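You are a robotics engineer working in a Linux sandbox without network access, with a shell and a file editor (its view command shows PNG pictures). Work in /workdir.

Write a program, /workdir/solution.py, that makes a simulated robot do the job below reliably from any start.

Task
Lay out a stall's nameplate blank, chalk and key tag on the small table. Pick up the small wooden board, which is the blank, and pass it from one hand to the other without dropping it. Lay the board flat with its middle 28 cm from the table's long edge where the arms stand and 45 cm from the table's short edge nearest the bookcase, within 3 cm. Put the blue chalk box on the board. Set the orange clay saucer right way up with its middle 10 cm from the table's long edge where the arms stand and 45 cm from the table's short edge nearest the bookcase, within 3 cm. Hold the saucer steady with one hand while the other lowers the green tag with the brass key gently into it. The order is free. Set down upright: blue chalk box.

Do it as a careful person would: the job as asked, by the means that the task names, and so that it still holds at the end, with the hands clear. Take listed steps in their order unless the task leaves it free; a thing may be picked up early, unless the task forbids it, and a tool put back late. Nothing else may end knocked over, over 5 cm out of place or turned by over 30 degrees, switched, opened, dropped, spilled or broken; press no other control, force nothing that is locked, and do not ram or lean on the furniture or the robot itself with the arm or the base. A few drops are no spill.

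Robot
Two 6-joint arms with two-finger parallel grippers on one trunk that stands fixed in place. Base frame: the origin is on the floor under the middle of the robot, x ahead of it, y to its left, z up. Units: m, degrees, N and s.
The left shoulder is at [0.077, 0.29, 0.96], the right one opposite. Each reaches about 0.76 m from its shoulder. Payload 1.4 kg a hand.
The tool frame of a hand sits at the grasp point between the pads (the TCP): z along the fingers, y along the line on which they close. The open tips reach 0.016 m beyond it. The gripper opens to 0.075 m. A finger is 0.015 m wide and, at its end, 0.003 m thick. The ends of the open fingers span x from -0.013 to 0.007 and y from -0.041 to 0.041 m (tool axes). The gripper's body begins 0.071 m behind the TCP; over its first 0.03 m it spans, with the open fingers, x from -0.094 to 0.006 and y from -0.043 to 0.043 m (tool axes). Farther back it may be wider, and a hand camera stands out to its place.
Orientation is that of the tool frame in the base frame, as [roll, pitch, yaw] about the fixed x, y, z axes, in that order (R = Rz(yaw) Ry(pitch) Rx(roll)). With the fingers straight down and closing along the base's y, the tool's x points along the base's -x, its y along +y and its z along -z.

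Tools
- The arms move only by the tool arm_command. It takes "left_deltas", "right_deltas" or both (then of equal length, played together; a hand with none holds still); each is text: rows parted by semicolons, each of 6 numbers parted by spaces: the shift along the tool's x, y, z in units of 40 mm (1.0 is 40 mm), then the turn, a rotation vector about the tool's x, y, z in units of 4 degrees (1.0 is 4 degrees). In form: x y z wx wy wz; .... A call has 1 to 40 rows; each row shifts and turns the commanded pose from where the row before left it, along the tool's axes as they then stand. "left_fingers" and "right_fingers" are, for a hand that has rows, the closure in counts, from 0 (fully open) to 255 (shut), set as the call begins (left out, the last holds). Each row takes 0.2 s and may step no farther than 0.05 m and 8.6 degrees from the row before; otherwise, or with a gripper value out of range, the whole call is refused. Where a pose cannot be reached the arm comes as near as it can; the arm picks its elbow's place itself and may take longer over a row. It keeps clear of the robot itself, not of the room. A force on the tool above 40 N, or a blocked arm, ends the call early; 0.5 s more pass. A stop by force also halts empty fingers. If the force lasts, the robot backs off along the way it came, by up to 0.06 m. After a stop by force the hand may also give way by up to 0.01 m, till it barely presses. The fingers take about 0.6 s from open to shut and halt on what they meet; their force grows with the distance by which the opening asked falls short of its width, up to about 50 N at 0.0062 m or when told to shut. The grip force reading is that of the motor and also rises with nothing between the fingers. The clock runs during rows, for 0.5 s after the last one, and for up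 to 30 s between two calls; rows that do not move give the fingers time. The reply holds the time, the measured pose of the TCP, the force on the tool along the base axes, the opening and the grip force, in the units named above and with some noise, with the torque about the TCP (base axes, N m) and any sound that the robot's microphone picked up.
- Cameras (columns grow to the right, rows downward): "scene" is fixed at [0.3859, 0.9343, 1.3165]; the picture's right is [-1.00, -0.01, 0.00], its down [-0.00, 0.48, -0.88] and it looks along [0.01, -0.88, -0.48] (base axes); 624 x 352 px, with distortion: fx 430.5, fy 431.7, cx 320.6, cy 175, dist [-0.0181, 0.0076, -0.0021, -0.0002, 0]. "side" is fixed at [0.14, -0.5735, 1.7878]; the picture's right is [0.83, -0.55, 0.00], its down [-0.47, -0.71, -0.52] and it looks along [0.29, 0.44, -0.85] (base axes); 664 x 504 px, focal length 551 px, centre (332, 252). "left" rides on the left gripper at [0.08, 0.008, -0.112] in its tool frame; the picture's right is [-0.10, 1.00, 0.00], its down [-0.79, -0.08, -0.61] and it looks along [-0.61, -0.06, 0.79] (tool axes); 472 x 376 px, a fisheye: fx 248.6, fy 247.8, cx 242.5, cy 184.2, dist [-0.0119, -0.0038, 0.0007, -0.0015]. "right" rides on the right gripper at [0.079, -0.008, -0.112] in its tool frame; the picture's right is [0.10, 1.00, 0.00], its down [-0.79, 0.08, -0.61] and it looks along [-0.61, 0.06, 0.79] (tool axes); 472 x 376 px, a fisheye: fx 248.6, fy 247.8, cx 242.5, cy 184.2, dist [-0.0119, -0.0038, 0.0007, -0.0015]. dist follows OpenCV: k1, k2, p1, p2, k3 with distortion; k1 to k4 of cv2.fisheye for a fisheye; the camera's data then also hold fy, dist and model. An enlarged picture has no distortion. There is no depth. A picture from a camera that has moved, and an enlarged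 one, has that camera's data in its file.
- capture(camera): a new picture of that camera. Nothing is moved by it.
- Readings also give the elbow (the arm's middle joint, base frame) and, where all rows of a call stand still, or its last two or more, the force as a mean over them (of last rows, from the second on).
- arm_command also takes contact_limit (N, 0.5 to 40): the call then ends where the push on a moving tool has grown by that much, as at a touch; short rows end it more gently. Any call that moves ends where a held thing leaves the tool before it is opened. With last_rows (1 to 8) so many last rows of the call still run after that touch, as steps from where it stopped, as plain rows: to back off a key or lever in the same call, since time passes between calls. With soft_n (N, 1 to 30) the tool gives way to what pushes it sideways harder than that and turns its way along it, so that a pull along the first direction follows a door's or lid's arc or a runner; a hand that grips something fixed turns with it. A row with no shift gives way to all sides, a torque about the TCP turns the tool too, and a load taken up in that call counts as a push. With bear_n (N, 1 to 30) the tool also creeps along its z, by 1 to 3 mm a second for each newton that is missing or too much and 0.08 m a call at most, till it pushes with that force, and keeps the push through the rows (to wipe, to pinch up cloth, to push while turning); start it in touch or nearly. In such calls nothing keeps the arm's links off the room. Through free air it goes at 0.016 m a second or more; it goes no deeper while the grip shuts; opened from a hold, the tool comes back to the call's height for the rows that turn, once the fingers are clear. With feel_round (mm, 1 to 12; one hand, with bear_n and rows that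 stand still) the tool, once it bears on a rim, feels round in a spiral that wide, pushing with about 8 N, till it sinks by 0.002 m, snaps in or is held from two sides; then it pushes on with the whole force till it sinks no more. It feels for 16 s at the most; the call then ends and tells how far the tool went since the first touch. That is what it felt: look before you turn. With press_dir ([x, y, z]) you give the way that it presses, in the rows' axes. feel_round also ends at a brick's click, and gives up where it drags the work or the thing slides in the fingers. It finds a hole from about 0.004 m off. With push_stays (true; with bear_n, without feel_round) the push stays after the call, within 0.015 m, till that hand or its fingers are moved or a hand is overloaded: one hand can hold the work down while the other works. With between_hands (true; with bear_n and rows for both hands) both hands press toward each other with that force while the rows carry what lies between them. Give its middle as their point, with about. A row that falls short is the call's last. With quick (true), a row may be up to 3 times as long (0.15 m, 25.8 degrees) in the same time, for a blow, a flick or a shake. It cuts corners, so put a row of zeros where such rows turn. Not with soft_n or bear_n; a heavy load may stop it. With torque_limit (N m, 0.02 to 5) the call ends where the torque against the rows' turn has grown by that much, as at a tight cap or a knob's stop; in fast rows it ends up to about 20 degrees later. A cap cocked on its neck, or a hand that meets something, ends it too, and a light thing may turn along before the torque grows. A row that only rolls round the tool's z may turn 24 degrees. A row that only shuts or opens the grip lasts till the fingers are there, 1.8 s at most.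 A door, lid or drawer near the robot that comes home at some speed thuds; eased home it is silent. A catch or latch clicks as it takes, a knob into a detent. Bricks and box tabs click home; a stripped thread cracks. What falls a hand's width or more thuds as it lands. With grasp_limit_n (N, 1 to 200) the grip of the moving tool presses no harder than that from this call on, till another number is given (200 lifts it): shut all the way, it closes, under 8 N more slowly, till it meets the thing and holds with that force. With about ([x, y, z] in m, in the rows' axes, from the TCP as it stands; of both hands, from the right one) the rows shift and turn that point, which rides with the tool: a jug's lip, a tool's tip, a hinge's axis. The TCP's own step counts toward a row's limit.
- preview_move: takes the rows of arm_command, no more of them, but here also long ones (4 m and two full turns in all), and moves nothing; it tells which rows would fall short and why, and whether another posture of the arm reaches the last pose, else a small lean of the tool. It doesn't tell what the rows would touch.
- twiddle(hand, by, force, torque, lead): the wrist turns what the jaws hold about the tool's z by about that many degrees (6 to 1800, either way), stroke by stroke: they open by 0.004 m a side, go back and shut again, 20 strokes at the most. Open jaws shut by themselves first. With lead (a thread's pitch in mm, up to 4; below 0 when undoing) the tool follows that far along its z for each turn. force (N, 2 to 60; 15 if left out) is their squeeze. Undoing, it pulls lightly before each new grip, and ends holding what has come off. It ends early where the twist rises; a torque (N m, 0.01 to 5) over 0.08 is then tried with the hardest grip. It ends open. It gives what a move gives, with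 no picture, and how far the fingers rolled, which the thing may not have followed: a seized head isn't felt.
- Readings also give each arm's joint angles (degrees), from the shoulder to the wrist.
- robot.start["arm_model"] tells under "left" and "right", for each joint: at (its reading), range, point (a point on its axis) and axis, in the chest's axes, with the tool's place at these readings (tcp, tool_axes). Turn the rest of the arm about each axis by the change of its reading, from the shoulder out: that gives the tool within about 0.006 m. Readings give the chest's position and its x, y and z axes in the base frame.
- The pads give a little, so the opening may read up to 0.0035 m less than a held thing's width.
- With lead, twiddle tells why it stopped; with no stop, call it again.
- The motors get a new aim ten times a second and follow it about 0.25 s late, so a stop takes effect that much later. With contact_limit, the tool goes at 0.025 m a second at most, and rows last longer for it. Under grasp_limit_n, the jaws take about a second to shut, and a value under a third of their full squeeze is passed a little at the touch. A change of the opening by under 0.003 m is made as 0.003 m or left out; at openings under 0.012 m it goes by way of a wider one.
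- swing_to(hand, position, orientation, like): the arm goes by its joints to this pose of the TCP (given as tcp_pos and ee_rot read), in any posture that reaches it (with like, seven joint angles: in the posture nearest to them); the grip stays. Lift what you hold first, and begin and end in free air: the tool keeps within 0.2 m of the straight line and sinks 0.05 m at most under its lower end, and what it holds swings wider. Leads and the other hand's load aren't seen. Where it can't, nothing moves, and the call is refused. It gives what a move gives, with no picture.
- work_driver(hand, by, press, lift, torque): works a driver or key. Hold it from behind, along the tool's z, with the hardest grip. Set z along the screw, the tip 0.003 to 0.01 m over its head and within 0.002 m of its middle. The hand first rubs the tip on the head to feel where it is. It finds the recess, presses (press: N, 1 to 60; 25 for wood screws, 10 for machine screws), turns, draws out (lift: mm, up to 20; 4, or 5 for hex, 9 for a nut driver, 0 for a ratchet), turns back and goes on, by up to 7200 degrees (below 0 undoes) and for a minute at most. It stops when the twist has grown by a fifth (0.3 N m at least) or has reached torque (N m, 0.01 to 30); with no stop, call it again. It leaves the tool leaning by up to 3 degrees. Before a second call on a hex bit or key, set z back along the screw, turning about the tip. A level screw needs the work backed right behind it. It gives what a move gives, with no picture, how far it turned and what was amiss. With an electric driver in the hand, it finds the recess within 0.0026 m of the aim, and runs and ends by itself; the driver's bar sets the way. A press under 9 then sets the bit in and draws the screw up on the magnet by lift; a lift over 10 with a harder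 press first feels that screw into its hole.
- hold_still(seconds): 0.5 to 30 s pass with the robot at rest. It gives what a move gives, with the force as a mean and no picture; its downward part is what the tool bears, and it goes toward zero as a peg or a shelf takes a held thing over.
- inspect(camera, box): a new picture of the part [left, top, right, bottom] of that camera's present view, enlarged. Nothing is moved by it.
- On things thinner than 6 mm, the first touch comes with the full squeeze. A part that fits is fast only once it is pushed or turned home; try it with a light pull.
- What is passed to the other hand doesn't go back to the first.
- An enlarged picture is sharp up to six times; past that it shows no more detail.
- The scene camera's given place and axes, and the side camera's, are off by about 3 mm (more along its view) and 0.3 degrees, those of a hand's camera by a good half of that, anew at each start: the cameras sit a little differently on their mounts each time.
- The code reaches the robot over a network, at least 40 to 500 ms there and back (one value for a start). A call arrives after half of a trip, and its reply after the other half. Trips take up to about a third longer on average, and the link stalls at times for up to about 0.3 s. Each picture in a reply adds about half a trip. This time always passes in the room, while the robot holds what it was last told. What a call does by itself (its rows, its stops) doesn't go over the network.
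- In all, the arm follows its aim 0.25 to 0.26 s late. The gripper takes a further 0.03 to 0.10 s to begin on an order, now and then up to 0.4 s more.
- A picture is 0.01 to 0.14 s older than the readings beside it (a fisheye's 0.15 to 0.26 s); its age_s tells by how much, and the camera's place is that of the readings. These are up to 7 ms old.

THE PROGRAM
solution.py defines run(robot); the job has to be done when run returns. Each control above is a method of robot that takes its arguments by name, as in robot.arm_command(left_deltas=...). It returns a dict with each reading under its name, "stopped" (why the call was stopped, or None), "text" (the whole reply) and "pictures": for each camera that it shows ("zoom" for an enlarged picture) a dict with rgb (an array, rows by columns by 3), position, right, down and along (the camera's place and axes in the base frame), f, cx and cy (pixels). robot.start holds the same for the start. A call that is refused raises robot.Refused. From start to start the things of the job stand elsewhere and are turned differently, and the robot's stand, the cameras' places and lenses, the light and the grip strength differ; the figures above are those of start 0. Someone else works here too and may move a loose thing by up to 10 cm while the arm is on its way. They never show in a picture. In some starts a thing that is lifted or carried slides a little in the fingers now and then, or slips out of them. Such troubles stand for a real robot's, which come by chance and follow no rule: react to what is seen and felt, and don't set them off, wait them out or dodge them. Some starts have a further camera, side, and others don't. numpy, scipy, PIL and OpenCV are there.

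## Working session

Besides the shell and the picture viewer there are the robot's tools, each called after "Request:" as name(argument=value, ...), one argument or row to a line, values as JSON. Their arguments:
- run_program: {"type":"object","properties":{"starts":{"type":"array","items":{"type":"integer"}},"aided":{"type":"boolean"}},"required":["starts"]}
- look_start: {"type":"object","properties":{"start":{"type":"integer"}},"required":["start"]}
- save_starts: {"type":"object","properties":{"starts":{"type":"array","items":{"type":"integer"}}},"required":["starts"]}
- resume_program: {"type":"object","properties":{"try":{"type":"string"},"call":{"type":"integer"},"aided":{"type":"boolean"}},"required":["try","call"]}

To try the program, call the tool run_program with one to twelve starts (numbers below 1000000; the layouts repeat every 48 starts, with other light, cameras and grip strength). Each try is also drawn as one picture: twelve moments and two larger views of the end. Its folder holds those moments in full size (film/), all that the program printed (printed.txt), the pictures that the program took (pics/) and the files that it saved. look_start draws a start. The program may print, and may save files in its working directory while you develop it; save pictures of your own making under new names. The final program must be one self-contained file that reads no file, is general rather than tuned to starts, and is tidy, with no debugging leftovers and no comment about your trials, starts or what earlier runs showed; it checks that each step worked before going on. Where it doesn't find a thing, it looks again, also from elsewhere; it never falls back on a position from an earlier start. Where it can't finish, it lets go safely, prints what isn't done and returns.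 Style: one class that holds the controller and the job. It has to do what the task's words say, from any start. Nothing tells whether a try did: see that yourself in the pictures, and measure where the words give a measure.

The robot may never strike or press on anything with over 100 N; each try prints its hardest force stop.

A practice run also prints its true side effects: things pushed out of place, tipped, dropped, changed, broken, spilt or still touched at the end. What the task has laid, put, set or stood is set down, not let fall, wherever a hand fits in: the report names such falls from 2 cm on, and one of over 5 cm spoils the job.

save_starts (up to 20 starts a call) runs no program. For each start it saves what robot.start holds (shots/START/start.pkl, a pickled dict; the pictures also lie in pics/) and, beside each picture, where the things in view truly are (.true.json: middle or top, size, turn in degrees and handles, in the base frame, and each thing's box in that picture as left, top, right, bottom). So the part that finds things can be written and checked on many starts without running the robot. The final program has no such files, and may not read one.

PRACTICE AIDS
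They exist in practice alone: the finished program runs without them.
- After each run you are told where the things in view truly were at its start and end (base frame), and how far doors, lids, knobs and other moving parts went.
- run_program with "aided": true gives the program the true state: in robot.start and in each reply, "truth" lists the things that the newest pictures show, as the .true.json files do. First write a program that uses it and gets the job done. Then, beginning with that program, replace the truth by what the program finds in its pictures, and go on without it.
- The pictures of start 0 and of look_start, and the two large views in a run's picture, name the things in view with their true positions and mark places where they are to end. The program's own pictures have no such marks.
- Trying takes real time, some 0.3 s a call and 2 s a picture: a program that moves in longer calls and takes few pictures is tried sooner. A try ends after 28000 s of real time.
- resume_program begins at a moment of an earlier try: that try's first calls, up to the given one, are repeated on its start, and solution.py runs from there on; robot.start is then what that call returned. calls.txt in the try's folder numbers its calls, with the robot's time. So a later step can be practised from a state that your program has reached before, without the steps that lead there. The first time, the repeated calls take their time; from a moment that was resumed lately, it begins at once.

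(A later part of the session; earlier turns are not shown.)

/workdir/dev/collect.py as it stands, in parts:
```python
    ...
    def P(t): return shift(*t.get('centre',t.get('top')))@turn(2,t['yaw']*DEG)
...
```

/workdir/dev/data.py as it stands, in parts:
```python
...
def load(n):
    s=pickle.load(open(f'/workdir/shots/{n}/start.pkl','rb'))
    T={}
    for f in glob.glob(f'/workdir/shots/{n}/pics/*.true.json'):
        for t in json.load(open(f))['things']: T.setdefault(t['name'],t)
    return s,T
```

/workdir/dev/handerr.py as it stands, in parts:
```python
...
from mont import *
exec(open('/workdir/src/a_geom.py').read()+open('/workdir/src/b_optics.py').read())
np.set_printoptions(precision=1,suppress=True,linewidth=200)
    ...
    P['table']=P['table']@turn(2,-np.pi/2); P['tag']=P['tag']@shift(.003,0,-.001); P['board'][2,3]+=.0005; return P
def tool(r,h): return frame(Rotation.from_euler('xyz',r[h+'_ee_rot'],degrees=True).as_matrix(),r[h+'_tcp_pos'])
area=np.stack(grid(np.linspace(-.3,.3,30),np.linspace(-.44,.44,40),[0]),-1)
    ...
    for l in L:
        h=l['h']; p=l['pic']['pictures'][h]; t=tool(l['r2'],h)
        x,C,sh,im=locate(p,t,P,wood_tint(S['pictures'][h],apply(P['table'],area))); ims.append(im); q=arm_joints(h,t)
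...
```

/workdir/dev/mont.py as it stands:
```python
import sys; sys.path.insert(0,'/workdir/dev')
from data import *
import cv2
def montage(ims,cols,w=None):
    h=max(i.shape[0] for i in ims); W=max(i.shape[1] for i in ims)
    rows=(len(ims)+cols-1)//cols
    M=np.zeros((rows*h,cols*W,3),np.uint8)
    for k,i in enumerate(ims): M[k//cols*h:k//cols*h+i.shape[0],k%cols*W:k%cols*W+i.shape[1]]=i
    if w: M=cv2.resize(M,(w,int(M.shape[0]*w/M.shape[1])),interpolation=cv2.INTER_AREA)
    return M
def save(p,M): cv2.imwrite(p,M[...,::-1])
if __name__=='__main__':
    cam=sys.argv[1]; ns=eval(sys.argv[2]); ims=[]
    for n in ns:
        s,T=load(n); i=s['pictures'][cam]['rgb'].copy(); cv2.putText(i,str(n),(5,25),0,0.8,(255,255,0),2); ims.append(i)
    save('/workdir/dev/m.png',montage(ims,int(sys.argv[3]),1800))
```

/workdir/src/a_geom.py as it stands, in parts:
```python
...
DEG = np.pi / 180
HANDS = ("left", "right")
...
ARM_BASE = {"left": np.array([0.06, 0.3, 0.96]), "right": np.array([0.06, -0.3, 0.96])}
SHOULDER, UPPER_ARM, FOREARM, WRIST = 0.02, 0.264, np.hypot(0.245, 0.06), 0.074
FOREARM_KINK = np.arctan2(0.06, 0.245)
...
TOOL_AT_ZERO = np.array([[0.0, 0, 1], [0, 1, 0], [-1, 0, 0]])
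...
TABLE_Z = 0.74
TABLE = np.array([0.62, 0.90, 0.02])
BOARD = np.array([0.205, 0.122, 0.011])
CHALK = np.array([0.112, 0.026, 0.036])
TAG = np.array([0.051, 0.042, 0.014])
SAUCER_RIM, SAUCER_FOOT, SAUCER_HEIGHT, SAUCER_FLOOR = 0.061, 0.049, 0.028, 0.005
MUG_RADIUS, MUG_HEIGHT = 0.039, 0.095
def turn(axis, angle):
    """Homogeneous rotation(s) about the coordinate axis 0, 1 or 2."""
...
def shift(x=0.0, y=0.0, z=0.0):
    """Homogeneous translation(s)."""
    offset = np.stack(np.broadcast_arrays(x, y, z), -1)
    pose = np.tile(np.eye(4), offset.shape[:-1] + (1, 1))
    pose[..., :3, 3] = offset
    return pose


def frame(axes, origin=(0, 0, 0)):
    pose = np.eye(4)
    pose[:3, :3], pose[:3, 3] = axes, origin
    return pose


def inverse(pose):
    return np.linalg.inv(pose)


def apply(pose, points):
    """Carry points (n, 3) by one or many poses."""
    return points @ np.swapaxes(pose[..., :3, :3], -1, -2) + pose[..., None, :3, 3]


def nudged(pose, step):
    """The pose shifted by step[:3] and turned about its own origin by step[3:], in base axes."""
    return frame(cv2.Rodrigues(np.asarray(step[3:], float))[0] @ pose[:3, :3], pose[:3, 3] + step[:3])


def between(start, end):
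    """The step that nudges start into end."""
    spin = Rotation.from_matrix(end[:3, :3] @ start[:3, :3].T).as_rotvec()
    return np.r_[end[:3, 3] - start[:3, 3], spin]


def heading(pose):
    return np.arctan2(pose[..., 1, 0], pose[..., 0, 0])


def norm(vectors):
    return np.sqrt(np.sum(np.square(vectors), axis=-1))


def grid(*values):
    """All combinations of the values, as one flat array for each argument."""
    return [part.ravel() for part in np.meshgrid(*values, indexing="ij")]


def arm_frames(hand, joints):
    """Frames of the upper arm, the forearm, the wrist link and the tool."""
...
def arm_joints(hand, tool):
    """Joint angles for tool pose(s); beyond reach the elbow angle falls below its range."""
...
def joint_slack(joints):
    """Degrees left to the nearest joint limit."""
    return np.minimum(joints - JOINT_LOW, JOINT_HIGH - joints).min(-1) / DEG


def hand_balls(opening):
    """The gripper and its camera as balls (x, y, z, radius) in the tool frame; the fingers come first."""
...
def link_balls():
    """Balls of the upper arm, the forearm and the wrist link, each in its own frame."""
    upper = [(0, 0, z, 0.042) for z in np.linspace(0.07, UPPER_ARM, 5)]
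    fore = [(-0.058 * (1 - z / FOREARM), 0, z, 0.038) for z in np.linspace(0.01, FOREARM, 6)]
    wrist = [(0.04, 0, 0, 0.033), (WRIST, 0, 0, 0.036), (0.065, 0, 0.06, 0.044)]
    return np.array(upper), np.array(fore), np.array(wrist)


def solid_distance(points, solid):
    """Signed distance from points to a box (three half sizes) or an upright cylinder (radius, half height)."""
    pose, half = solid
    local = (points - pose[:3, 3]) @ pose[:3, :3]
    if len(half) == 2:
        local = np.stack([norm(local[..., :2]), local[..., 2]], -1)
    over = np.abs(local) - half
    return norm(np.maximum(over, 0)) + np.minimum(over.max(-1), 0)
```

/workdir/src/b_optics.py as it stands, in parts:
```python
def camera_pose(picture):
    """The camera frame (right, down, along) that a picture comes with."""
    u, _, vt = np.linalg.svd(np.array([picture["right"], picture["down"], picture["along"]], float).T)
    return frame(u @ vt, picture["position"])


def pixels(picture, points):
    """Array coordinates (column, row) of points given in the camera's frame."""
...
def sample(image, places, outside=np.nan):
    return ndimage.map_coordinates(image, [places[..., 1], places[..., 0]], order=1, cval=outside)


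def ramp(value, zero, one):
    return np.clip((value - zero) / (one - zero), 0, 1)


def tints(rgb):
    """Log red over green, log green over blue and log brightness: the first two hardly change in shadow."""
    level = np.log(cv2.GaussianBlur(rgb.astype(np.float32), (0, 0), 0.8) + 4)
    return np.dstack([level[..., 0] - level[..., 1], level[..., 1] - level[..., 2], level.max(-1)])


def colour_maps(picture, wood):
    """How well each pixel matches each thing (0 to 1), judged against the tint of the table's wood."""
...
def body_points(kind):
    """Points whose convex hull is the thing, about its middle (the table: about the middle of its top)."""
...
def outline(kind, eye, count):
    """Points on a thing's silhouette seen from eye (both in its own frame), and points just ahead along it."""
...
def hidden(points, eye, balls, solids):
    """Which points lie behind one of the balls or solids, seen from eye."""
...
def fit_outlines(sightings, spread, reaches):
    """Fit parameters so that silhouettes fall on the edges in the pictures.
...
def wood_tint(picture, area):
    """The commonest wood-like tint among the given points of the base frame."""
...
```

```bash
cd /workdir; cat > src/c_grips.py <<'E'

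def thing_balls(kind):
    """A carried thing as balls in its own frame; the tag's ring and key hang down from its front."""
    if kind == "board":
        return np.stack(grid(np.linspace(-0.096, 0.096, 9), np.linspace(-0.055, 0.055, 5), [0], [0.007]), -1)
    if kind == "chalk":
        return np.stack(grid(np.linspace(-0.043, 0.043, 5), [0], [0], [0.018]), -1)
    if kind == "saucer":
        return np.c_[body_points(kind)[::2] * [0.93, 0.93, 0.7], np.full(32, 0.005)]
    return np.array([(0, 0, 0, 0.022), (0.028, 0, -0.02, 0.014), (0.028, 0, -0.048, 0.014)])


def pinch(side, tilt):
    """Tool poses pointing down with the middle of the fingertips at the origin, leaning about the closing line."""
    return shift(z=0.008 * np.abs(np.sin(tilt))) @ turn(2, side) @ turn(1, np.pi + tilt) @ shift(0.003, 0, -0.016)


def grips(kind):
    """Ways to hold a thing: tool poses in its frame, and a cost for each."""
    if kind == "board":
        spots = [(0, s) for s in (-0.04, 0, 0.04)] + [(1, s) for s in (-0.08, -0.04, 0, 0.04, 0.08)]
        spot, end, skew, roll = grid(range(len(spots)), [0, np.pi], np.arange(-45, 46, 15) * DEG, [-1, 1])
        edge, along = np.array(spots)[spot].T
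        half = BOARD[edge.astype(int)] / 2
        poses = (turn(2, end + edge * np.pi / 2) @ shift(0.013 - half, along) @ turn(2, skew)
                 @ frame(TOOL_AT_ZERO) @ turn(2, roll * np.pi / 2))
        middle = inverse(poses)[:, :3, 3]
        keep = np.abs(middle[:, 0]) < 0.06
        return poses[keep], ((middle[:, 0] / 0.06) ** 2 + 4 * middle[:, 2] + 0.6 * skew ** 2)[keep]
    if kind == "saucer":
        side, tilt = grid([-np.pi / 2, np.pi / 2], np.arange(-40, 41, 10) * DEG)
        return shift(0.0515, 0, -0.003) @ turn(1, 25 * DEG) @ pinch(side, tilt), 1.5 * tilt ** 2
    side, tilt = grid([0, np.pi], np.arange(-48, 49, 8) * DEG)
    return shift(z={"chalk": -0.006, "tag": -0.006}[kind]) @ pinch(side, tilt), 1.2 * tilt ** 2

E
cat > src/d_sense.py <<'E'

class StallRobot:
    """Finds the things, keeps both arms calibrated against the table, plans the moves and does the job."""

    JAWS = {"board": 0.06, "chalk": 0.06, "saucer": 0.028, "tag": 0.068}
    SQUEEZE = {"board": 50, "chalk": 20, "saucer": 35, "tag": 22}
    THICKNESS = {"board": (0.005, 0.018), "chalk": (0.017, 0.04), "saucer": (0.0012, 0.014), "tag": (0.033, 0.054)}
    DEAD_BAND = np.array([0.16, 0.5, 0.3, 0.4, 0.3, 0.3]) * DEG
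    REST = {"left": np.array([5, -12, 108, 72, 0, 0]) * DEG, "right": np.array([-5, -12, 108, 72, 0, 0]) * DEG}
    PLAY = 0.45 * DEG
    STANDOFF = shift(z=-0.06)

    def __init__(self, robot):
        self.robot = robot
        self.reading = robot.start
        self.fixed = [name for name in robot.start["pictures"] if name not in HANDS]
        self.cameras = {name: camera_pose(robot.start["pictures"][name]) for name in self.fixed}
        self.mount = {h: inverse(self.read_tool(h)) @ camera_pose(robot.start["pictures"][h]) for h in HANDS}
        self.wood = {}
        self.things = {}
        self.held = {}
        self.handle_ways = np.arange(24) * 15 * DEG
        self.aim = {h: self.joints(h) for h in HANDS}
        self.lean = {h: np.zeros(6) for h in HANDS}
        self.trim = {h: np.zeros(6) for h in HANDS}
        self.seen_at = dict(self.aim)
        self.bias = {h: np.zeros(27) for h in HANDS}
        self.doubt = {h: self.first_doubt(h) for h in HANDS}
        self.random = np.random.default_rng(0)
        self.receiver = None
        self.board_dropped = False
        self.tag_lowered = False

    # ---- Where the hands truly are ----

    def read_tool(self, hand):
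        axes = Rotation.from_euler("xyz", self.reading[hand + "_ee_rot"], degrees=True).as_matrix()
        return frame(axes, self.reading[hand + "_tcp_pos"])

    def joints(self, hand):
        return arm_joints(hand, self.read_tool(hand))

    def width(self, hand):
        return self.reading[hand + "_width"]

    def nearness(self, hand, joints):
        return np.exp(-0.5 * (norm(joints - self.seen_at[hand]) / (45 * DEG)) ** 2)

    def joint_error(self, hand, joints, bias):
        """True less read joint angles: an offset, a slope, sag under weight, and play near the last picture."""
        _, shoulder, elbow, pitch, _, _ = np.moveaxis(joints, -1, 0)
        lever = np.zeros_like(joints)
        lever[..., 3] = 0.11 * np.sin(shoulder + elbow + pitch)
        lever[..., 2] = lever[..., 3] + FOREARM * (np.sin(shoulder + elbow - FOREARM_KINK) - 1)
        lever[..., 1] = lever[..., 2] + UPPER_ARM * np.sin(shoulder) - 0.08
        offset, slope, sag, play = bias[:24].reshape(4, 6)
        away = joints - np.array([0, 20, 90, 70, 0, 0]) * DEG
        return offset + slope * away + sag * lever + play * self.nearness(hand, joints)[..., None]

    def true_frames(self, hand, joints, bias=None):
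        bias = self.bias[hand] if bias is None else bias
        return [shift(*bias[24:]) @ f for f in arm_frames(hand, joints + self.joint_error(hand, joints, bias))]

    def tool(self, hand):
        return self.true_frames(hand, self.joints(hand))[3]

    def joints_for(self, hand, tools):
        """The joint readings at which the tool truly has these poses, and the degrees left to a limit."""
        true = arm_joints(hand, shift(*-self.bias[hand][24:]) @ tools)
        joints = true - self.joint_error(hand, true - self.bias[hand][:6], self.bias[hand])
        stretch = np.minimum(true[..., 2], joints[..., 2]) / DEG - 28
        return joints, np.minimum(joint_slack(joints), stretch)

    def sensitivity(self, hand):
        joints, tool = self.joints(hand), self.tool(hand)
        return np.array([between(tool, self.true_frames(hand, joints, self.bias[hand] + step)[3])
                         for step in 1e-5 * np.eye(27)]).T / 1e-5

    def first_doubt(self, hand):
        """Covariance of an arm's errors before any picture: degrees in the joints, millimetres at the tips."""
        doubt = np.diag(np.r_[np.repeat([2.5 * DEG, 0.4 * DEG, 3.5 * DEG, self.PLAY], 6), 0.004, 0.004, 0.002] ** 2)
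        tips = self.sensitivity(hand)[:3]
        return doubt - doubt @ tips.T @ np.linalg.solve(tips @ doubt @ tips.T + 0.007 ** 2 * np.eye(3), tips @ doubt)

    # ---- The room ----

    def pose(self, kind):
        for hand, (name, in_tool) in self.held.items():
            if name == kind:
                return self.tool(hand) @ in_tool
        if kind not in self.things:
            raise RuntimeError(f"the {kind} is not to be seen")
        return self.things[kind]

    def holder(self, kind):
        return next((hand for hand, (name, _) in self.held.items() if name == kind), None)

    def goal(self, kind):
        """The table's frame has x away from the arms' edge; 45 cm along is its middle from either short edge."""
        depth, height = {"board": (0.28, BOARD[2]), "saucer": (0.10, SAUCER_HEIGHT)}[kind]
        return self.things["table"] @ shift(depth - TABLE[0] / 2, 0.45 - TABLE[1] / 2, height / 2)

    def shapes(self, kind, pose):
        if kind == "mug":
            handles = [(shift(*pose[:3, 3]) @ turn(2, way) @ shift(0.056, 0, 0.005), np.array([0.022, 0.008, 0.036]))
                       for way in self.handle_ways]
            return [(pose, np.array([MUG_RADIUS, MUG_HEIGHT / 2]))] + handles
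        if kind == "tag":
            return [(pose, TAG / 2), (pose @ shift(0.056, -0.006, -0.005), np.array([0.03, 0.022, 0.002]))]
        half = {"board": BOARD / 2, "chalk": CHALK / 2, "saucer": np.array([SAUCER_RIM, SAUCER_HEIGHT / 2])}
        return [(pose, half[kind])]

    def solids(self, skip=()):
        """The arms' stand and post, the wall, the bookcase, and the things that are not skipped."""
        table = self.things["table"]
        solids = [(shift(0.04, 0, 0.847), np.array([0.123, 0.45, 0.03])), (shift(-0.03, 0, 1.3), np.array([0.04, 0.45])),
                  (table @ shift(0.82), np.array([0.5, 2, 2])), (table @ shift(0.15, -1.1), np.array([0.19, 0.5, 1]))]
        solids += [(shift(*ARM_BASE[hand]), np.array([0.055, 0.08])) for hand in HANDS]
        for kind in self.things:
            if kind != "table" and kind not in skip:
                solids += self.shapes(kind, self.pose(kind))
        return solids

    def balls(self, hand, joints=None, opening=None):
        """An arm as balls: 14 of the links, then 28 of the fingers, the gripper's body, and 4 of the camera."""
        frames = self.true_frames(hand, self.joints(hand) if joints is None else joints)
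        parts = link_balls() + (hand_balls(self.width(hand) if opening is None else opening),)
        return np.concatenate([carry_balls(pose, part) for pose, part in zip(frames, parts)], -2)

    # ---- Seeing ----

    def develop(self, camera, picture):
        view = dict(picture, camera=camera, maps=colour_maps(picture, self.wood[camera]))
        view["pose"] = self.tool(camera) @ self.mount[camera] if camera in HANDS else self.cameras[camera]
        view["arms"] = np.vstack([self.balls(h)[:-4 if h == camera else None] + [0, 0, 0, 0.005] for h in HANDS])
        return view

    def snap(self, camera):
        return self.develop(camera, self.robot.capture(camera=camera)["pictures"][camera])

    def close_up(self, view, point, radius):
        """An enlarged picture from a fixed camera about a point, or None if that is out of its view."""
        local = apply(inverse(view["pose"]), point[None])[0]
        size = np.array(view["rgb"].shape[1::-1])
        middle = pixels(view, local)
        half = size * np.clip(radius * view["f"] / norm(local) / size[1], 1 / 12, 0.5)
        if (middle < 0).any() or (middle > size).any():
            return None
        middle = np.clip(middle, half, size - half)
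        reply = self.robot.inspect(camera=view["camera"], box=[int(v) for v in np.r_[middle - half, middle + half]])
        return self.develop(view["camera"], reply["pictures"]["zoom"])

    def cover(self, view, kind):
        """A test for points (in the camera's frame) that the robot or another thing hides."""
        solids = self.solids((kind, "tag") + (("saucer", "board") if kind in ("tag", "chalk") else ()))
        solids = [solid for solid in solids if solid[1].max() < 1]
        if kind in ("tag", "chalk") and "board" in self.things and self.pose("board")[2, 3] > TABLE_Z + 0.03:
            solids += self.shapes("board", self.pose("board"))
        return lambda points: hidden(apply(view["pose"], points), view["pose"][:3, 3], view["arms"], solids)

    @staticmethod
    def probe(view, layer, points):
        return sample(view["maps"][layer], pixels(view, apply(inverse(view["pose"]), points)))

    def find_table(self, pictures):
        """Find the table in the fixed cameras and align these with it."""
        cell = 0.01
        xs, ys = np.arange(-0.3, 1.3, cell), np.arange(-1.1, 1.1, cell)
        plane = np.stack(grid(xs, ys, [TABLE_Z]), -1)
        ahead = plane[(plane[:, 0] > 0.2) & (norm(plane[:, :2]) < 0.9)][::5]
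        self.wood = {name: wood_tint(picture, ahead) for name, picture in pictures.items()}
        views = [self.develop(name, picture) for name, picture in pictures.items()]
        votes = sum(np.nan_to_num(self.probe(v, "table", plane) - 0.3) * (1 if v["camera"] in self.fixed else 0.3)
                    for v in views).reshape(len(xs), -1).astype(np.float32)
        around = np.stack(grid(np.arange(-60, 61) * cell, np.arange(-60, 61) * cell, [0]), -1)
        best = (-np.inf, None)
        for yaw in np.arange(-80, 81, 2) * DEG:
            inside = (np.abs(apply(turn(2, -yaw), around)[:, :2]) < TABLE[:2] / 2 + 1e-4).all(1)
            score = cv2.filter2D(votes, -1, inside.reshape(121, 121) / inside.sum(), borderType=cv2.BORDER_CONSTANT)
            if score.max() > best[0]:
                best = (score.max(), shift(*plane[score.argmax()]) @ turn(2, yaw))
        table = self.things["table"] = best[1]
        views = [view for view in views if view["camera"] in self.fixed]
        sightings = [(v, "table", lambda x, v=v, at=6 * i + 6: inverse(nudged(v["pose"], x[at:at + 6]))
                      @ nudged(table, x[:6]), self.cover(v, "table")) for i, v in enumerate(views)]
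        spread = np.r_[0.05, 0.05, 1e-4, 1e-4, 1e-4, 0.1, np.tile([0.003] * 3 + [0.3 * DEG] * 3, len(views))]
        x, _, shares = fit_outlines(sightings, np.diag(spread ** 2), (30, 20, 12, 7, 4, 4))
        if shares[:, 1].max() < 0.25:
            return False
        self.things["table"] = nudged(table, x[:6])
        for view, step in zip(views, x[6:].reshape(-1, 6)):
            self.cameras[view["camera"]] = nudged(view["pose"], step)
        top = apply(self.things["table"], np.stack(grid(np.linspace(-.3, .3, 30), np.linspace(-.44, .44, 44), [0]), -1))
        self.wood = {name: wood_tint(picture, top) for name, picture in pictures.items()}
        return True

    def ground(self, kind, point):
        """Height of what would carry a small thing at this point."""
        for name, rise in (("saucer", SAUCER_FLOOR), ("board", BOARD[2])):
            if name != kind and name in self.things and kind != "mug" and self.pose(name)[2, 3] < TABLE_Z + 0.025:
                solid = self.shapes(name, self.pose(name))[0]
                if solid_distance(np.r_[point[:2], solid[0][2, 3]], solid) < 0:
                    return TABLE_Z + rise
        return TABLE_Z

    def match(self, kind, guess, views, loose=False):
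        """Fit a thing to the views from a guess: its pose, and how well that explains them (0 to 1)."""
        sightings = [(v, kind, lambda x, back=inverse(v["pose"]): back @ nudged(guess, x), self.cover(v, kind))
                     for v in views]
        scale = max(v["f"] / norm(guess[:3, 3] - v["pose"][:3, 3]) for v in views)
        reaches = [int(np.clip(scale * r, 4, 40)) for r in (0.025, 0.018, 0.012, 0.007, 0.004, 0.003)]
        spin = 1e-4 if kind in ("saucer", "mug") else 0.6
        spread = [0.03, 0.03, 0.02, 0.3, 0.3, spin] if loose else [0.03, 0.03, 1e-4, 1e-4, 1e-4, spin]
        x, _, shares = fit_outlines(sightings, np.diag(np.square(spread)), reaches)
        pose = nudged(guess, x)
        inner = apply(pose, np.vstack([body_points(kind) * s for s in (0.2, 0.45, 0.7)]))
        fill = np.concatenate([self.probe(v, kind, inner)[~cover(apply(inverse(v["pose"]), inner))]
                               for v, _, _, cover in sightings])
        fill = np.nansum(fill) / max(np.isfinite(fill).sum(), 1)
        return pose, shares[:, 1].sum() / max(shares[:, 0].sum(), 0.5) * ramp(fill, 0.1, 0.85)

    def stances(self, kind):
        """The ways a thing may rest: its pose over the point that carries it."""
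        if kind == "board":
            return [shift(z=MUG_HEIGHT + BOARD[2] / 2), shift(z=BOARD[2] / 2)]
        return [shift(z={"chalk": CHALK[2], "saucer": SAUCER_HEIGHT, "tag": TAG[2], "mug": MUG_HEIGHT}[kind] / 2)]

    def search(self, kind, views):
        """Look for a thing all over the table: its best pose and how well that matches."""
        cell = 0.005
        xs, ys = np.arange(-0.34, 0.32, cell), np.arange(-0.47, 0.47, cell)
        plane = apply(self.things["table"], np.stack(grid(xs, ys, [0]), -1))
        size = np.ptp(body_points(kind), axis=0)[:2]
        yaws = [0] if kind in ("saucer", "mug") else heading(self.things["table"]) + np.arange(4) * np.pi / 4
        best = (None, 0.0)
        for stance in self.stances(kind):
            layer = "blue" if kind == "chalk" else kind
            votes = sum(np.nan_to_num(self.probe(v, layer, plane + stance[:3, 3])) for v in views)
            if kind == "chalk":
                votes = votes + 0.2 * np.fmin.reduce([self.probe(v, kind, plane + stance[:3, 3]) for v in views])
            votes = ndimage.gaussian_filter(np.nan_to_num(votes).reshape(len(xs), -1), size.mean() / 4 / cell,
                                            mode="constant").ravel()
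            for _ in range(3):
                peak = plane[votes.argmax()]
                if votes.max() < 0.08 or best[1] > 0.7:
                    break
                votes[norm(plane - peak) < size.max() * 0.7] = 0
                base = shift(peak[0], peak[1], TABLE_Z if kind == "board" else self.ground(kind, peak))
                best = max([best] + [self.match(kind, base @ turn(2, yaw) @ stance, views) for yaw in yaws],
                           key=lambda found: found[1])
        return best

    def key_side(self, pose, views):
        """Above zero if the tag's green lug, ring and key are at the pose's +x end."""
        lug = np.stack(grid([0.0275, 0.029, 0.0305], np.linspace(-0.006, 0.006, 7), [-0.002]), -1)
        ring = np.stack(grid(np.linspace(0.036, 0.08, 23), np.linspace(-0.02, 0.02, 21), [-0.005]), -1)
        total = 0.0
        for view in views:
            span = view["f"] / norm(pose[:3, 3] - view["pose"][:3, 3])
            light = tints(view["rgb"])[..., 2]
            view["maps"]["detail"] = np.abs(cv2.GaussianBlur(light, (0, 0), max(0.0005 * span, 0.3))
                                            - cv2.GaussianBlur(light, (0, 0), max(0.002 * span, 1.2)))
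            for sign, end in ((1, pose), (-1, pose @ turn(2, np.pi))):
                for layer, points, gain in (("tag", lug, 1), ("detail", ring, 12)):
                    points = apply(end, points)
                    clear = ~self.cover(view, "tag")(apply(inverse(view["pose"]), points))
                    total += sign * gain * np.mean(np.nan_to_num(self.probe(view, layer, points)) * clear)
        return total

    def carve_handle(self, views):
        """Rule out the ways in which the mug's handle can't point, since the table shows there."""
        bow = np.stack(grid([0.069], np.linspace(-0.012, 0.012, 9), [0.008]), -1)
        points = apply(shift(*self.things["mug"][:3, 3]) @ turn(2, self.handle_ways), bow)
        free = np.any([(self.probe(view, "table", points) > 0.6).all(1) for view in views], 0)
        if not free.all():
            self.handle_ways = self.handle_ways[~free]

    def locate(self, kind, views):
        """Bring a thing's pose up to date; it is forgotten only if its place is in sight and it isn't there."""
        old = self.things.get(kind)
        if old is None and kind == "mug" and "board" in self.things:
            old = shift(*self.things["board"][:2, 3], TABLE_Z + MUG_HEIGHT / 2)
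        pose, score = (None, 0.0) if old is None else self.match(kind, old, views)
        if score < 0.65 and kind != "mug":
            pose, score = max((pose, score), self.search(kind, views), key=lambda found: found[1])
        if score < 0.4:
            if kind == "mug" and old is not None:
                self.things[kind] = old
            elif old is not None and any(self.in_sight(view, kind, old) > 0.6 for view in views):
                del self.things[kind]
            return
        if kind == "tag" and (old is None or norm(between(old, pose)[:3]) > 0.008):
            near = [self.close_up(view, pose[:3, 3], 0.08) for view in views if view["camera"] in self.fixed]
            near = [view for view in near if view] + [view for view in views if view["camera"] in HANDS]
            pose, _ = max((self.match(kind, pose @ turn(2, yaw), near) for yaw in np.arange(3) * np.pi / 3),
                          key=lambda found: found[1])
            pose = pose if self.key_side(pose, near) > 0 else pose @ turn(2, np.pi)
        elif kind == "tag":
            pose = old
        self.things[kind] = pose

    def in_sight(self, view, kind, pose):
        points = apply(pose, body_points(kind))
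        clear = ~self.cover(view, kind)(apply(inverse(view["pose"]), points))
        return np.mean(clear & np.isfinite(self.probe(view, kind, points)))

    def survey(self, views=None):
        """Find all loose things anew, by default in fresh pictures of the fixed cameras."""
        views = views or [self.snap(camera) for camera in self.fixed]
        for kind in ("board", "mug", "saucer", "chalk", "tag"):
            if not self.holder(kind):
                self.locate(kind, views)
        if "mug" in self.things:
            self.carve_handle(views)

    def leeway(self, hand, kind, target):
        """How far a thing may lie from where it is believed: in tool axes if this hand holds it, else base axes."""
        if kind == "table":
            return [5e-4, 5e-4, 1e-4, 1e-4, 1e-4, 1e-3]
        if self.holder(kind) == hand:
            return [0.008, 0.003, 0.008, 0.08, 0.2, 0.08]
        if self.holder(kind):
            return [0.008, 0.008, 0.008, 0.05, 0.05, 0.08]
        slack = 0.012 if kind == target else 0.003
        return [slack, slack, 5e-4, 1e-4, 1e-4, 1e-4 if kind == "saucer" else 0.2 if kind in (target, "tag") else 0.04]

    def look(self, hand, target=None, picture=None):
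        """Fit the hand's true pose and the things to a picture of its camera; tells if the target is there."""
        joints = self.joints(hand)
        keep = np.ones(27)
        keep[18:24] = 0.9 * self.nearness(hand, joints)
        self.bias[hand][18:24] *= self.nearness(hand, joints)
        self.doubt[hand] = self.doubt[hand] * np.outer(keep, keep) + np.diag((1 - keep ** 2) * self.PLAY ** 2)
        self.seen_at[hand] = joints
        view = self.develop(hand, picture) if picture else self.snap(hand)
        tool, slopes = self.tool(hand), self.sensitivity(hand)
        before = slopes @ self.doubt[hand] @ slopes.T
        poses = {kind: self.pose(kind) for kind in self.things if kind != "mug"}
        kinds = [k for k in poses if k in ("table", target) or self.in_sight(view, k, poses[k]) > 0.2]

        def in_tool(kind, x):
            step = x[6 * kinds.index(kind) + 6:][:6]
            if self.holder(kind) == hand:
                return nudged(np.eye(4), step) @ self.held[hand][1]
            return inverse(nudged(tool, x[:6])) @ nudged(poses[kind], step)

        back = inverse(self.mount[hand])
        for last in (False, True):
            spread = np.diag(np.square(np.r_[np.zeros(6), np.ravel([self.leeway(hand, k, target) for k in kinds])]))
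            spread[:6, :6] = before
            sightings = [(view, k, lambda x, k=k: back @ in_tool(k, x), self.cover(view, k)) for k in kinds]
            x, after, shares = fit_outlines(sightings, spread, (34, 24, 14, 8, 5, 5))
            found = [k for k, (seen, good) in zip(kinds, shares) if good > max(0.45 * seen, 0.1) or k == "table"]
            if last or found == kinds:
                break
            kinds = found
        fitted = {kind: in_tool(kind, x) for kind in found}
        if x[:6] @ np.linalg.solve(before, x[:6]) < 50:
            gain = self.doubt[hand] @ slopes.T @ np.linalg.inv(before)
            self.bias[hand] += gain @ x[:6]
            self.doubt[hand] -= gain @ (before - after[:6, :6]) @ gain.T
        view["pose"] = self.tool(hand) @ self.mount[hand]
        self.latest = view
        if target in fitted:
            self.things[target] = self.tool(hand) @ fitted[target]
            holder = self.holder(target)
            if holder:
                self.held[holder] = (target, inverse(self.tool(holder)) @ self.things[target])
        return target in fitted

E
python3 - <<'E'
s=open('/workdir/src/a_geom.py').read()
s=s.replace('''def solid_distance(''','''def carry_balls(pose, balls):
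    centres = apply(pose, balls[:, :3])
    return np.concatenate([centres, np.broadcast_to(balls[:, 3:], centres.shape[:-1] + (1,))], -1)


def ball_gap(some, others):
    """The least distance between two sets of balls."""
    a, b = some[..., :3], others[..., :3]
    squared = (a * a).sum(-1)[..., None] + (b * b).sum(-1)[..., None, :] - 2 * a @ np.swapaxes(b, -1, -2)
    return (np.sqrt(np.maximum(squared, 0)) - some[..., 3:] - others[..., None, :, 3]).min((-1, -2))


def solid_distance(''')
open('/workdir/src/a_geom.py','w').write(s)
E
cat > dev/vistest.py <<'E'
import sys,time; sys.path.insert(0,'/workdir/dev')
from handerr import *
exec(''.join(open('/workdir/src/'+f+'.py').read() for f in('a_geom','b_optics','c_grips','d_sense')))
StallRobot.close_up=lambda s,v,p,r: v
noside=int(sys.argv[2])
for n in eval(sys.argv[1]):
    S,T=load(n); P=poses(T)
    if noside: del S['pictures']['side']
    class R: start=S
    t=time.time(); b=StallRobot(R); ok=b.find_table(S['pictures']); V=[b.develop(c,S['pictures'][c]) for c in b.fixed]
    b.survey(V)
    for h in HANDS: b.look(h,picture=S['pictures'][h]); b.carve_handle([b.latest]) if 'mug' in b.things else 0
    P['mug']=shift(z=-.053)@P['board']; out=''; bad=not ok
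    for k in P:
        if k not in b.things: out+=f' {k} MISSING'; bad=1; continue
        e=between(P[k],b.things[k])*U; a=(e[5]+90)%180-90 if k not in('saucer','mug') else 0
        sc=b.match(k,b.things[k],V)[1] if k!='table' else 0
        out+=f' {k[:3]} {norm(e[:3]):.0f}/{a:.0f}/{sc:.2f}'; bad|=norm(e[:3])>8 or (abs(a)>8 and k!='tag')
    if bad or n%10==0: print(n,'BAD' if bad else '',out,len(b.handle_ways),round(time.time()-t,1),flush=True)
E
cd dev; export OMP_NUM_THREADS=1 OPENBLAS_NUM_THREADS=1; (timeout 500 python3 vistest.py "range(60)" 0 > /tmp/a.txt 2>&1 & timeout 500 python3 vistest.py "range(60)" 1 > /tmp/b.txt 2>&1; wait); tail -30 /tmp/a.txt; echo; tail -40 /tmp/b.txt
```

```text
25 BAD  boa 17/-0/0.88 tab 21/-0/0.00 cha 11/-0/0.69 sau 12/0/0.76 tag 14/-0/0.72 mug 4/0/0.76 8 6.8
26 BAD  boa 17/-1/0.86 tab 18/0/0.00 cha 14/1/0.90 sau 23/0/0.67 tag 18/1/0.70 mug 30/0/0.71 4 5.6
27 BAD  boa 6/-0/0.88 tab 7/-0/0.00 cha 1/1/0.96 sau 5/0/0.72 tag 2/36/0.87 mug 13/0/0.70 8 5.6
28 BAD  boa 8/-0/0.92 tab 8/-0/0.00 cha 3/-1/0.92 sau 9/0/0.67 tag 4/7/0.83 mug 4/0/0.70 10 5.9
29 BAD  boa 7/-0/0.81 tab 7/-0/0.00 cha 6/-13/0.63 sau 6/0/0.72 tag 6/4/0.83 mug 1/0/0.70 8 6.4
30   boa 4/-0/0.99 tab 4/-0/0.00 cha 2/-1/0.98 sau 2/0/0.88 tag 3/13/0.97 mug 8/0/0.79 11 5.8
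31 BAD  boa 8/0/0.78 tab 8/-0/0.00 cha 5/-1/0.76 sau 9/0/0.57 tag 3/59/0.73 mug 3/0/0.67 8 9.0
32 BAD  boa 8/-0/0.96 tab 8/0/0.00 cha 6/-1/0.95 sau 9/0/0.86 tag 8/1/0.91 mug 7/0/0.84 11 6.3
33 BAD  boa 10/0/0.89 tab 13/0/0.00 cha 8/2/0.68 sau 4/0/0.97 tag 7/-1/0.90 mug 23/0/0.72 3 7.0
34 BAD  boa 8/-0/0.93 tab 10/-0/0.00 cha 3/1/0.94 sau 8/0/0.78 tag 4/-71/0.83 mug 5/0/0.82 9 5.9
35 BAD  boa 2/-0/0.98 tab 14/-0/0.00 cha 5/2/0.98 sau 1/0/0.97 tag 1/11/1.00 mug 26/0/0.73 8 5.6
36 BAD  boa 18/-0/0.94 tab 19/0/0.00 cha 13/1/0.92 sau 19/0/0.72 tag 18/3/0.67 mug 25/0/0.70 6 7.0
37 BAD  boa 7/-0/0.88 tab 15/0/0.00 cha 6/1/0.59 sau 5/0/0.82 tag 8/-2/0.78 mug 26/0/0.70 1 6.3
38 BAD  boa 15/0/0.89 tab 25/0/0.00 cha 15/2/0.76 sau 9/0/0.90 tag 9/4/0.97 mug 23/0/0.86 4 4.9
39 BAD  boa 4/0/1.00 tab 4/0/0.00 cha 5/0/0.99 sau 3/0/0.93 tag 6/16/1.00 mug 8/0/0.91 9 5.5
40 BAD  boa 11/0/0.95 tab 16/-0/0.00 cha 12/1/0.89 sau 4/0/1.00 tag 8/-27/0.91 mug 2/0/0.68 8 5.3
41 BAD  boa 13/-0/0.96 tab 14/-0/0.00 cha 10/-1/0.99 sau 15/0/0.74 tag 12/29/0.79 mug 10/0/0.70 7 5.0
42 BAD  boa 9/0/0.94 tab 10/0/0.00 cha 8/-1/0.90 sau 10/0/0.76 tag 4/-63/0.82 mug 25/0/0.60 7 4.9
43 BAD  boa 10/-1/0.87 tab 12/0/0.00 cha 11/1/0.86 sau 11/0/0.75 tag 9/29/0.72 mug 20/0/0.60 10 4.9
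45 BAD  boa 6/-0/0.97 tab 5/-0/0.00 cha 9/-3/0.86 sau 6/0/0.89 tag 6/-9/0.97 mug 8/0/0.75 8 5.1
46 BAD  boa 12/-1/0.83 tab 12/-0/0.00 cha 6/6/0.94 sau 13/0/0.66 tag 5/-75/0.78 mug 6/0/0.67 5 5.4
47 BAD  boa 12/0/0.76 tab 15/-0/0.00 cha 14/0/0.84 sau 8/0/0.72 tag 10/5/0.68 mug 7/0/0.83 3 7.0
48 BAD  boa 1/0/0.99 tab 3/0/0.00 cha 4/0/0.86 sau 2/0/0.96 tag 3/3/1.00 mug 14/0/0.69 9 5.0
50 BAD  boa 10/1/0.82 tab 12/0/0.00 cha 13/1/0.66 sau 8/0/0.78 tag 10/8/0.65 mug 27/0/0.62 22 8.5
51 BAD  boa 1/-1/0.98 tab 9/0/0.00 cha 4/-4/0.92 sau 2/0/0.98 tag 1/-12/0.99 mug 33/0/0.91 8 5.2
52 BAD  boa 7/0/0.86 tab 10/-0/0.00 cha 5/0/0.73 sau 9/0/0.79 tag 6/-2/0.86 mug 2/0/0.66 8 5.2
53 BAD  boa 11/0/0.94 tab 12/1/0.00 cha 9/1/0.86 sau 12/0/0.74 tag 3/-67/0.78 mug 10/0/0.78 9 4.8
54 BAD  boa 3/0/0.57 tab 9/-0/0.00 cha 7/-3/0.86 sau 6/0/0.68 tag 10/13/0.54 mug 4/0/0.63 7 7.8
58 BAD  boa 8/-0/0.94 tab 10/-0/0.00 cha 6/-1/0.96 sau 10/0/0.76 tag 4/50/0.89 mug 8/0/0.71 10 4.9
59 BAD  boa 18/-0/0.82 tab 19/-0/0.00 cha 12/0/0.90 sau 19/0/0.63 tag 14/-88/0.73 mug 9/0/0.86 10 5.8

20 BAD  boa 5/-8/0.95 tab 21/1/0.00 cha 5/-2/1.00 sau 6/0/0.95 tag 3/-37/1.00 mug 15/0/1.00 9 3.2
21 BAD  boa 20/4/1.00 tab 26/-0/0.00 cha 12/-16/1.00 sau 10/0/0.93 tag 12/33/1.00 mug 24/0/1.00 11 4.3
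22 BAD  boa 8/2/0.99 tab 35/-0/0.00 cha 20/4/1.00 sau 4/0/0.84 tag 11/-85/1.00 mug 19/0/1.00 7 3.5
23 BAD  boa 8/-5/0.99 tab 24/0/0.00 cha 9/1/0.89 sau 5/0/0.97 tag 4/1/1.00 mug 18/0/0.74 5 3.4
24 BAD  boa 7/1/1.00 tab 8/-0/0.00 cha 8/-1/0.99 sau 9/0/0.97 tag 5/29/1.00 mug 32/0/0.88 11 3.7
25 BAD  boa 6/-1/0.99 tab 28/0/0.00 cha 74/6/0.56 sau 3/0/0.84 tag 5/-1/0.96 mug 12/0/1.00 10 5.1
26 BAD  boa 7/2/1.00 tab 28/0/0.00 cha 16/0/0.85 sau 3/0/0.81 tag 9/12/1.00 mug 20/0/1.00 9 3.5
27 BAD  boa 12/-1/0.99 tab 10/-0/0.00 cha 7/2/0.95 sau 10/0/0.80 tag 8/1/1.00 mug 45/0/0.98 10 3.5
28 BAD  boa 3/1/0.97 tab 12/-0/0.00 cha 4/1/0.89 sau 6/0/1.00 tag 4/21/1.00 mug 23/0/0.98 9 4.0
29 BAD  boa 16/-2/1.00 tab 7/-0/0.00 cha 16/-1/0.86 sau 12/0/0.91 tag 10/14/1.00 mug 34/0/0.78 8 3.9
30 BAD  boa 11/-0/1.00 tab 9/-0/0.00 cha 6/-6/1.00 sau 6/0/0.88 tag 6/43/1.00 mug 32/0/0.76 9 3.6
31 BAD  boa 17/-1/1.00 tab 14/-0/0.00 cha 13/5/0.93 sau 11/0/0.86 tag 8/35/1.00 mug 38/0/0.84 9 3.9
32 BAD  boa 15/4/0.99 tab 23/-0/0.00 cha 12/-3/0.85 sau 10/0/1.00 tag 10/58/1.00 mug 15/0/0.98 11 3.8
33 BAD  boa 5/1/1.00 tab 20/0/0.00 cha 6/8/0.56 sau 2/0/0.89 tag 2/-3/1.00 mug 30/0/0.79 10 4.6
34 BAD  boa 12/3/1.00 tab 27/0/0.00 cha 20/3/0.93 sau 6/0/0.89 tag 6/1/1.00 mug 9/0/1.00 9 3.6
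35 BAD  boa 5/-0/0.97 tab 14/-0/0.00 cha 4/-0/1.00 sau 5/0/0.90 tag 4/7/1.00 mug 33/0/1.00 12 3.8
36 BAD  boa 9/-0/1.00 tab 32/0/0.00 cha 20/3/0.88 sau 5/0/0.84 tag 11/36/1.00 mug 11/0/0.77 9 3.6
37 BAD  boa 4/2/0.79 tab 37/0/0.00 cha 31/2/0.87 sau 6/0/0.90 tag 9/19/1.00 mug 8/0/0.96 9 3.6
38 BAD  boa 18/7/0.94 tab 32/0/0.00 cha 27/1/0.85 sau 7/0/0.81 tag 11/-9/1.00 mug 9/0/0.92 9 3.8
39 BAD  boa 6/2/1.00 tab 7/0/0.00 cha 6/-2/1.00 sau 2/0/0.85 tag 1/51/1.00 mug 20/0/0.69 10 3.8
40 BAD  boa 3/2/0.99 tab 17/-0/0.00 cha 0/1/0.90 sau 2/0/1.00 tag 1/-6/0.95 mug 33/0/0.73 11 3.7
41 BAD  boa 5/-2/1.00 tab 22/-0/0.00 cha 8/1/0.99 sau 5/0/0.91 tag 5/-39/1.00 mug 14/0/1.00 6 3.4
42 BAD  boa 13/3/0.96 tab 21/0/0.00 cha 10/3/0.90 sau 2/0/0.86 tag 5/-9/1.00 mug 9/0/0.96 10 3.9
43 BAD  boa 3/3/0.96 tab 21/0/0.00 cha 16/-1/1.00 sau 1/0/0.88 tag 5/69/1.00 mug 28/0/1.00 9 3.7
44 BAD  boa 9/0/1.00 tab 21/-0/0.00 cha 11/1/0.91 sau 4/0/0.89 tag 5/14/1.00 mug 30/0/1.00 10 3.9
45 BAD  boa 19/-1/0.97 tab 9/-0/0.00 cha 10/4/0.84 sau 11/0/0.67 tag 11/-24/1.00 mug 42/0/0.82 11 3.9
46 BAD  boa 4/3/0.99 tab 19/-0/0.00 cha 10/1/0.94 sau 4/0/0.85 tag 4/-21/1.00 mug 30/0/0.92 8 3.4
47 BAD  boa 14/-0/0.96 tab 25/0/0.00 cha 8/8/1.00 sau 5/0/0.81 tag 1/-0/1.00 mug 34/0/0.71 10 3.4
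48 BAD  boa 15/-2/0.98 tab 10/-0/0.00 cha 8/0/0.78 sau 9/0/0.86 tag 8/-11/1.00 mug 33/0/0.98 9 3.4
49 BAD  boa 11/7/1.00 tab 28/1/0.00 cha 65/14/0.72 sau 3/0/0.91 tag 4/26/1.00 mug 2/0/1.00 11 4.6
50 BAD  boa 1/-4/1.00 tab 24/0/0.00 cha 7/8/0.99 sau 8/0/0.86 tag 2/-59/1.00 mug 17/0/1.00 8 3.5
51 BAD  boa 8/-2/1.00 tab 11/-0/0.00 cha 7/1/0.99 sau 6/0/1.00 tag 2/13/1.00 mug 37/0/1.00 11 3.7
52 BAD  boa 19/-1/0.99 tab 11/-0/0.00 chalk MISSING sau 18/0/0.94 tag 18/-1/1.00 mug 50/0/1.00 11 3.8
53 BAD  boa 11/-2/0.96 tab 18/1/0.00 cha 6/2/1.00 sau 5/0/0.86 tag 2/1/1.00 mug 4/0/0.84 9 4.5
54 BAD  boa 43/-1/0.94 tab 10/0/0.00 cha 33/-3/0.74 sau 25/0/0.80 tag 21/21/1.00 mug 57/0/1.00 9 4.4
55 BAD  boa 20/-1/1.00 tab 20/0/0.00 cha 16/14/1.00 sau 17/0/0.91 tag 12/10/1.00 mug 27/0/1.00 10 3.7
56 BAD  boa 20/0/0.97 tab 35/-0/0.00 cha 10/-9/0.99 sau 13/0/0.86 tag 9/26/1.00 mug 25/0/1.00 8 4.4
57 BAD  boa 8/0/1.00 tab 10/0/0.00 cha 10/-1/0.66 sau 7/0/1.00 tag 10/-19/1.00 mug 28/0/0.65 7 4.3
58 BAD  boa 5/-3/1.00 tab 17/-0/0.00 cha 5/-1/0.96 sau 5/0/0.84 tag 1/31/1.00 mug 11/0/0.75 10 3.7
59 BAD  boa 21/-1/0.97 tab 10/-0/0.00 cha 7/17/0.99 sau 13/0/0.88 tag 7/21/1.00 mug 21/0/1.00 10 3.7
```

```bash
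cd /workdir/dev; cat > lib.py <<'E'
import sys,time; sys.path.insert(0,'/workdir/dev')
from handerr import *
exec(''.join(open('/workdir/src/'+f+'.py').read() for f in('a_geom','b_optics','c_grips','d_sense')))
def show(v,things,maps=False,s=1):
    if maps:
        im=sum(np.nan_to_num(v['maps'][k])[...,None]*np.array(c) for k,c in dict(table=(110,110,60),board=(145,100,0),saucer=(255,0,0),tag=(0,255,0),chalk=(60,60,110),blue=(0,0,145)).items()).clip(0,255).astype(np.uint8)
    else: im=(255*(v['rgb']/255.)**.65).astype(np.uint8)
    im=cv2.resize(im,None,fx=s,fy=s)
    for k,P in things.items():
        L=inverse(v['pose'])@P
        for a in ((pixels(v,apply(L,outline(k,inverse(L)[:3,3],400 if k=='table' else 70)[0]))+.5)*s).astype(int):
            if 0<=a[0]<im.shape[1] and 0<=a[1]<im.shape[0]: im[a[1],a[0]]=(0,255,255)
    return im
E
python3 -c "
from lib import *
ims=[]
for n in (25,38,54):
    S,T=load(n)
    class R: start=S
    b=StallRobot(R); b.find_table(S['pictures']); v=b.develop('scene',S['pictures']['scene'])
    ims+=[show(v,b.things,0,1.3),show(v,b.things,1,1.3)]
save('m.png',montage(ims,2))
"
```

```text
(no output)
```

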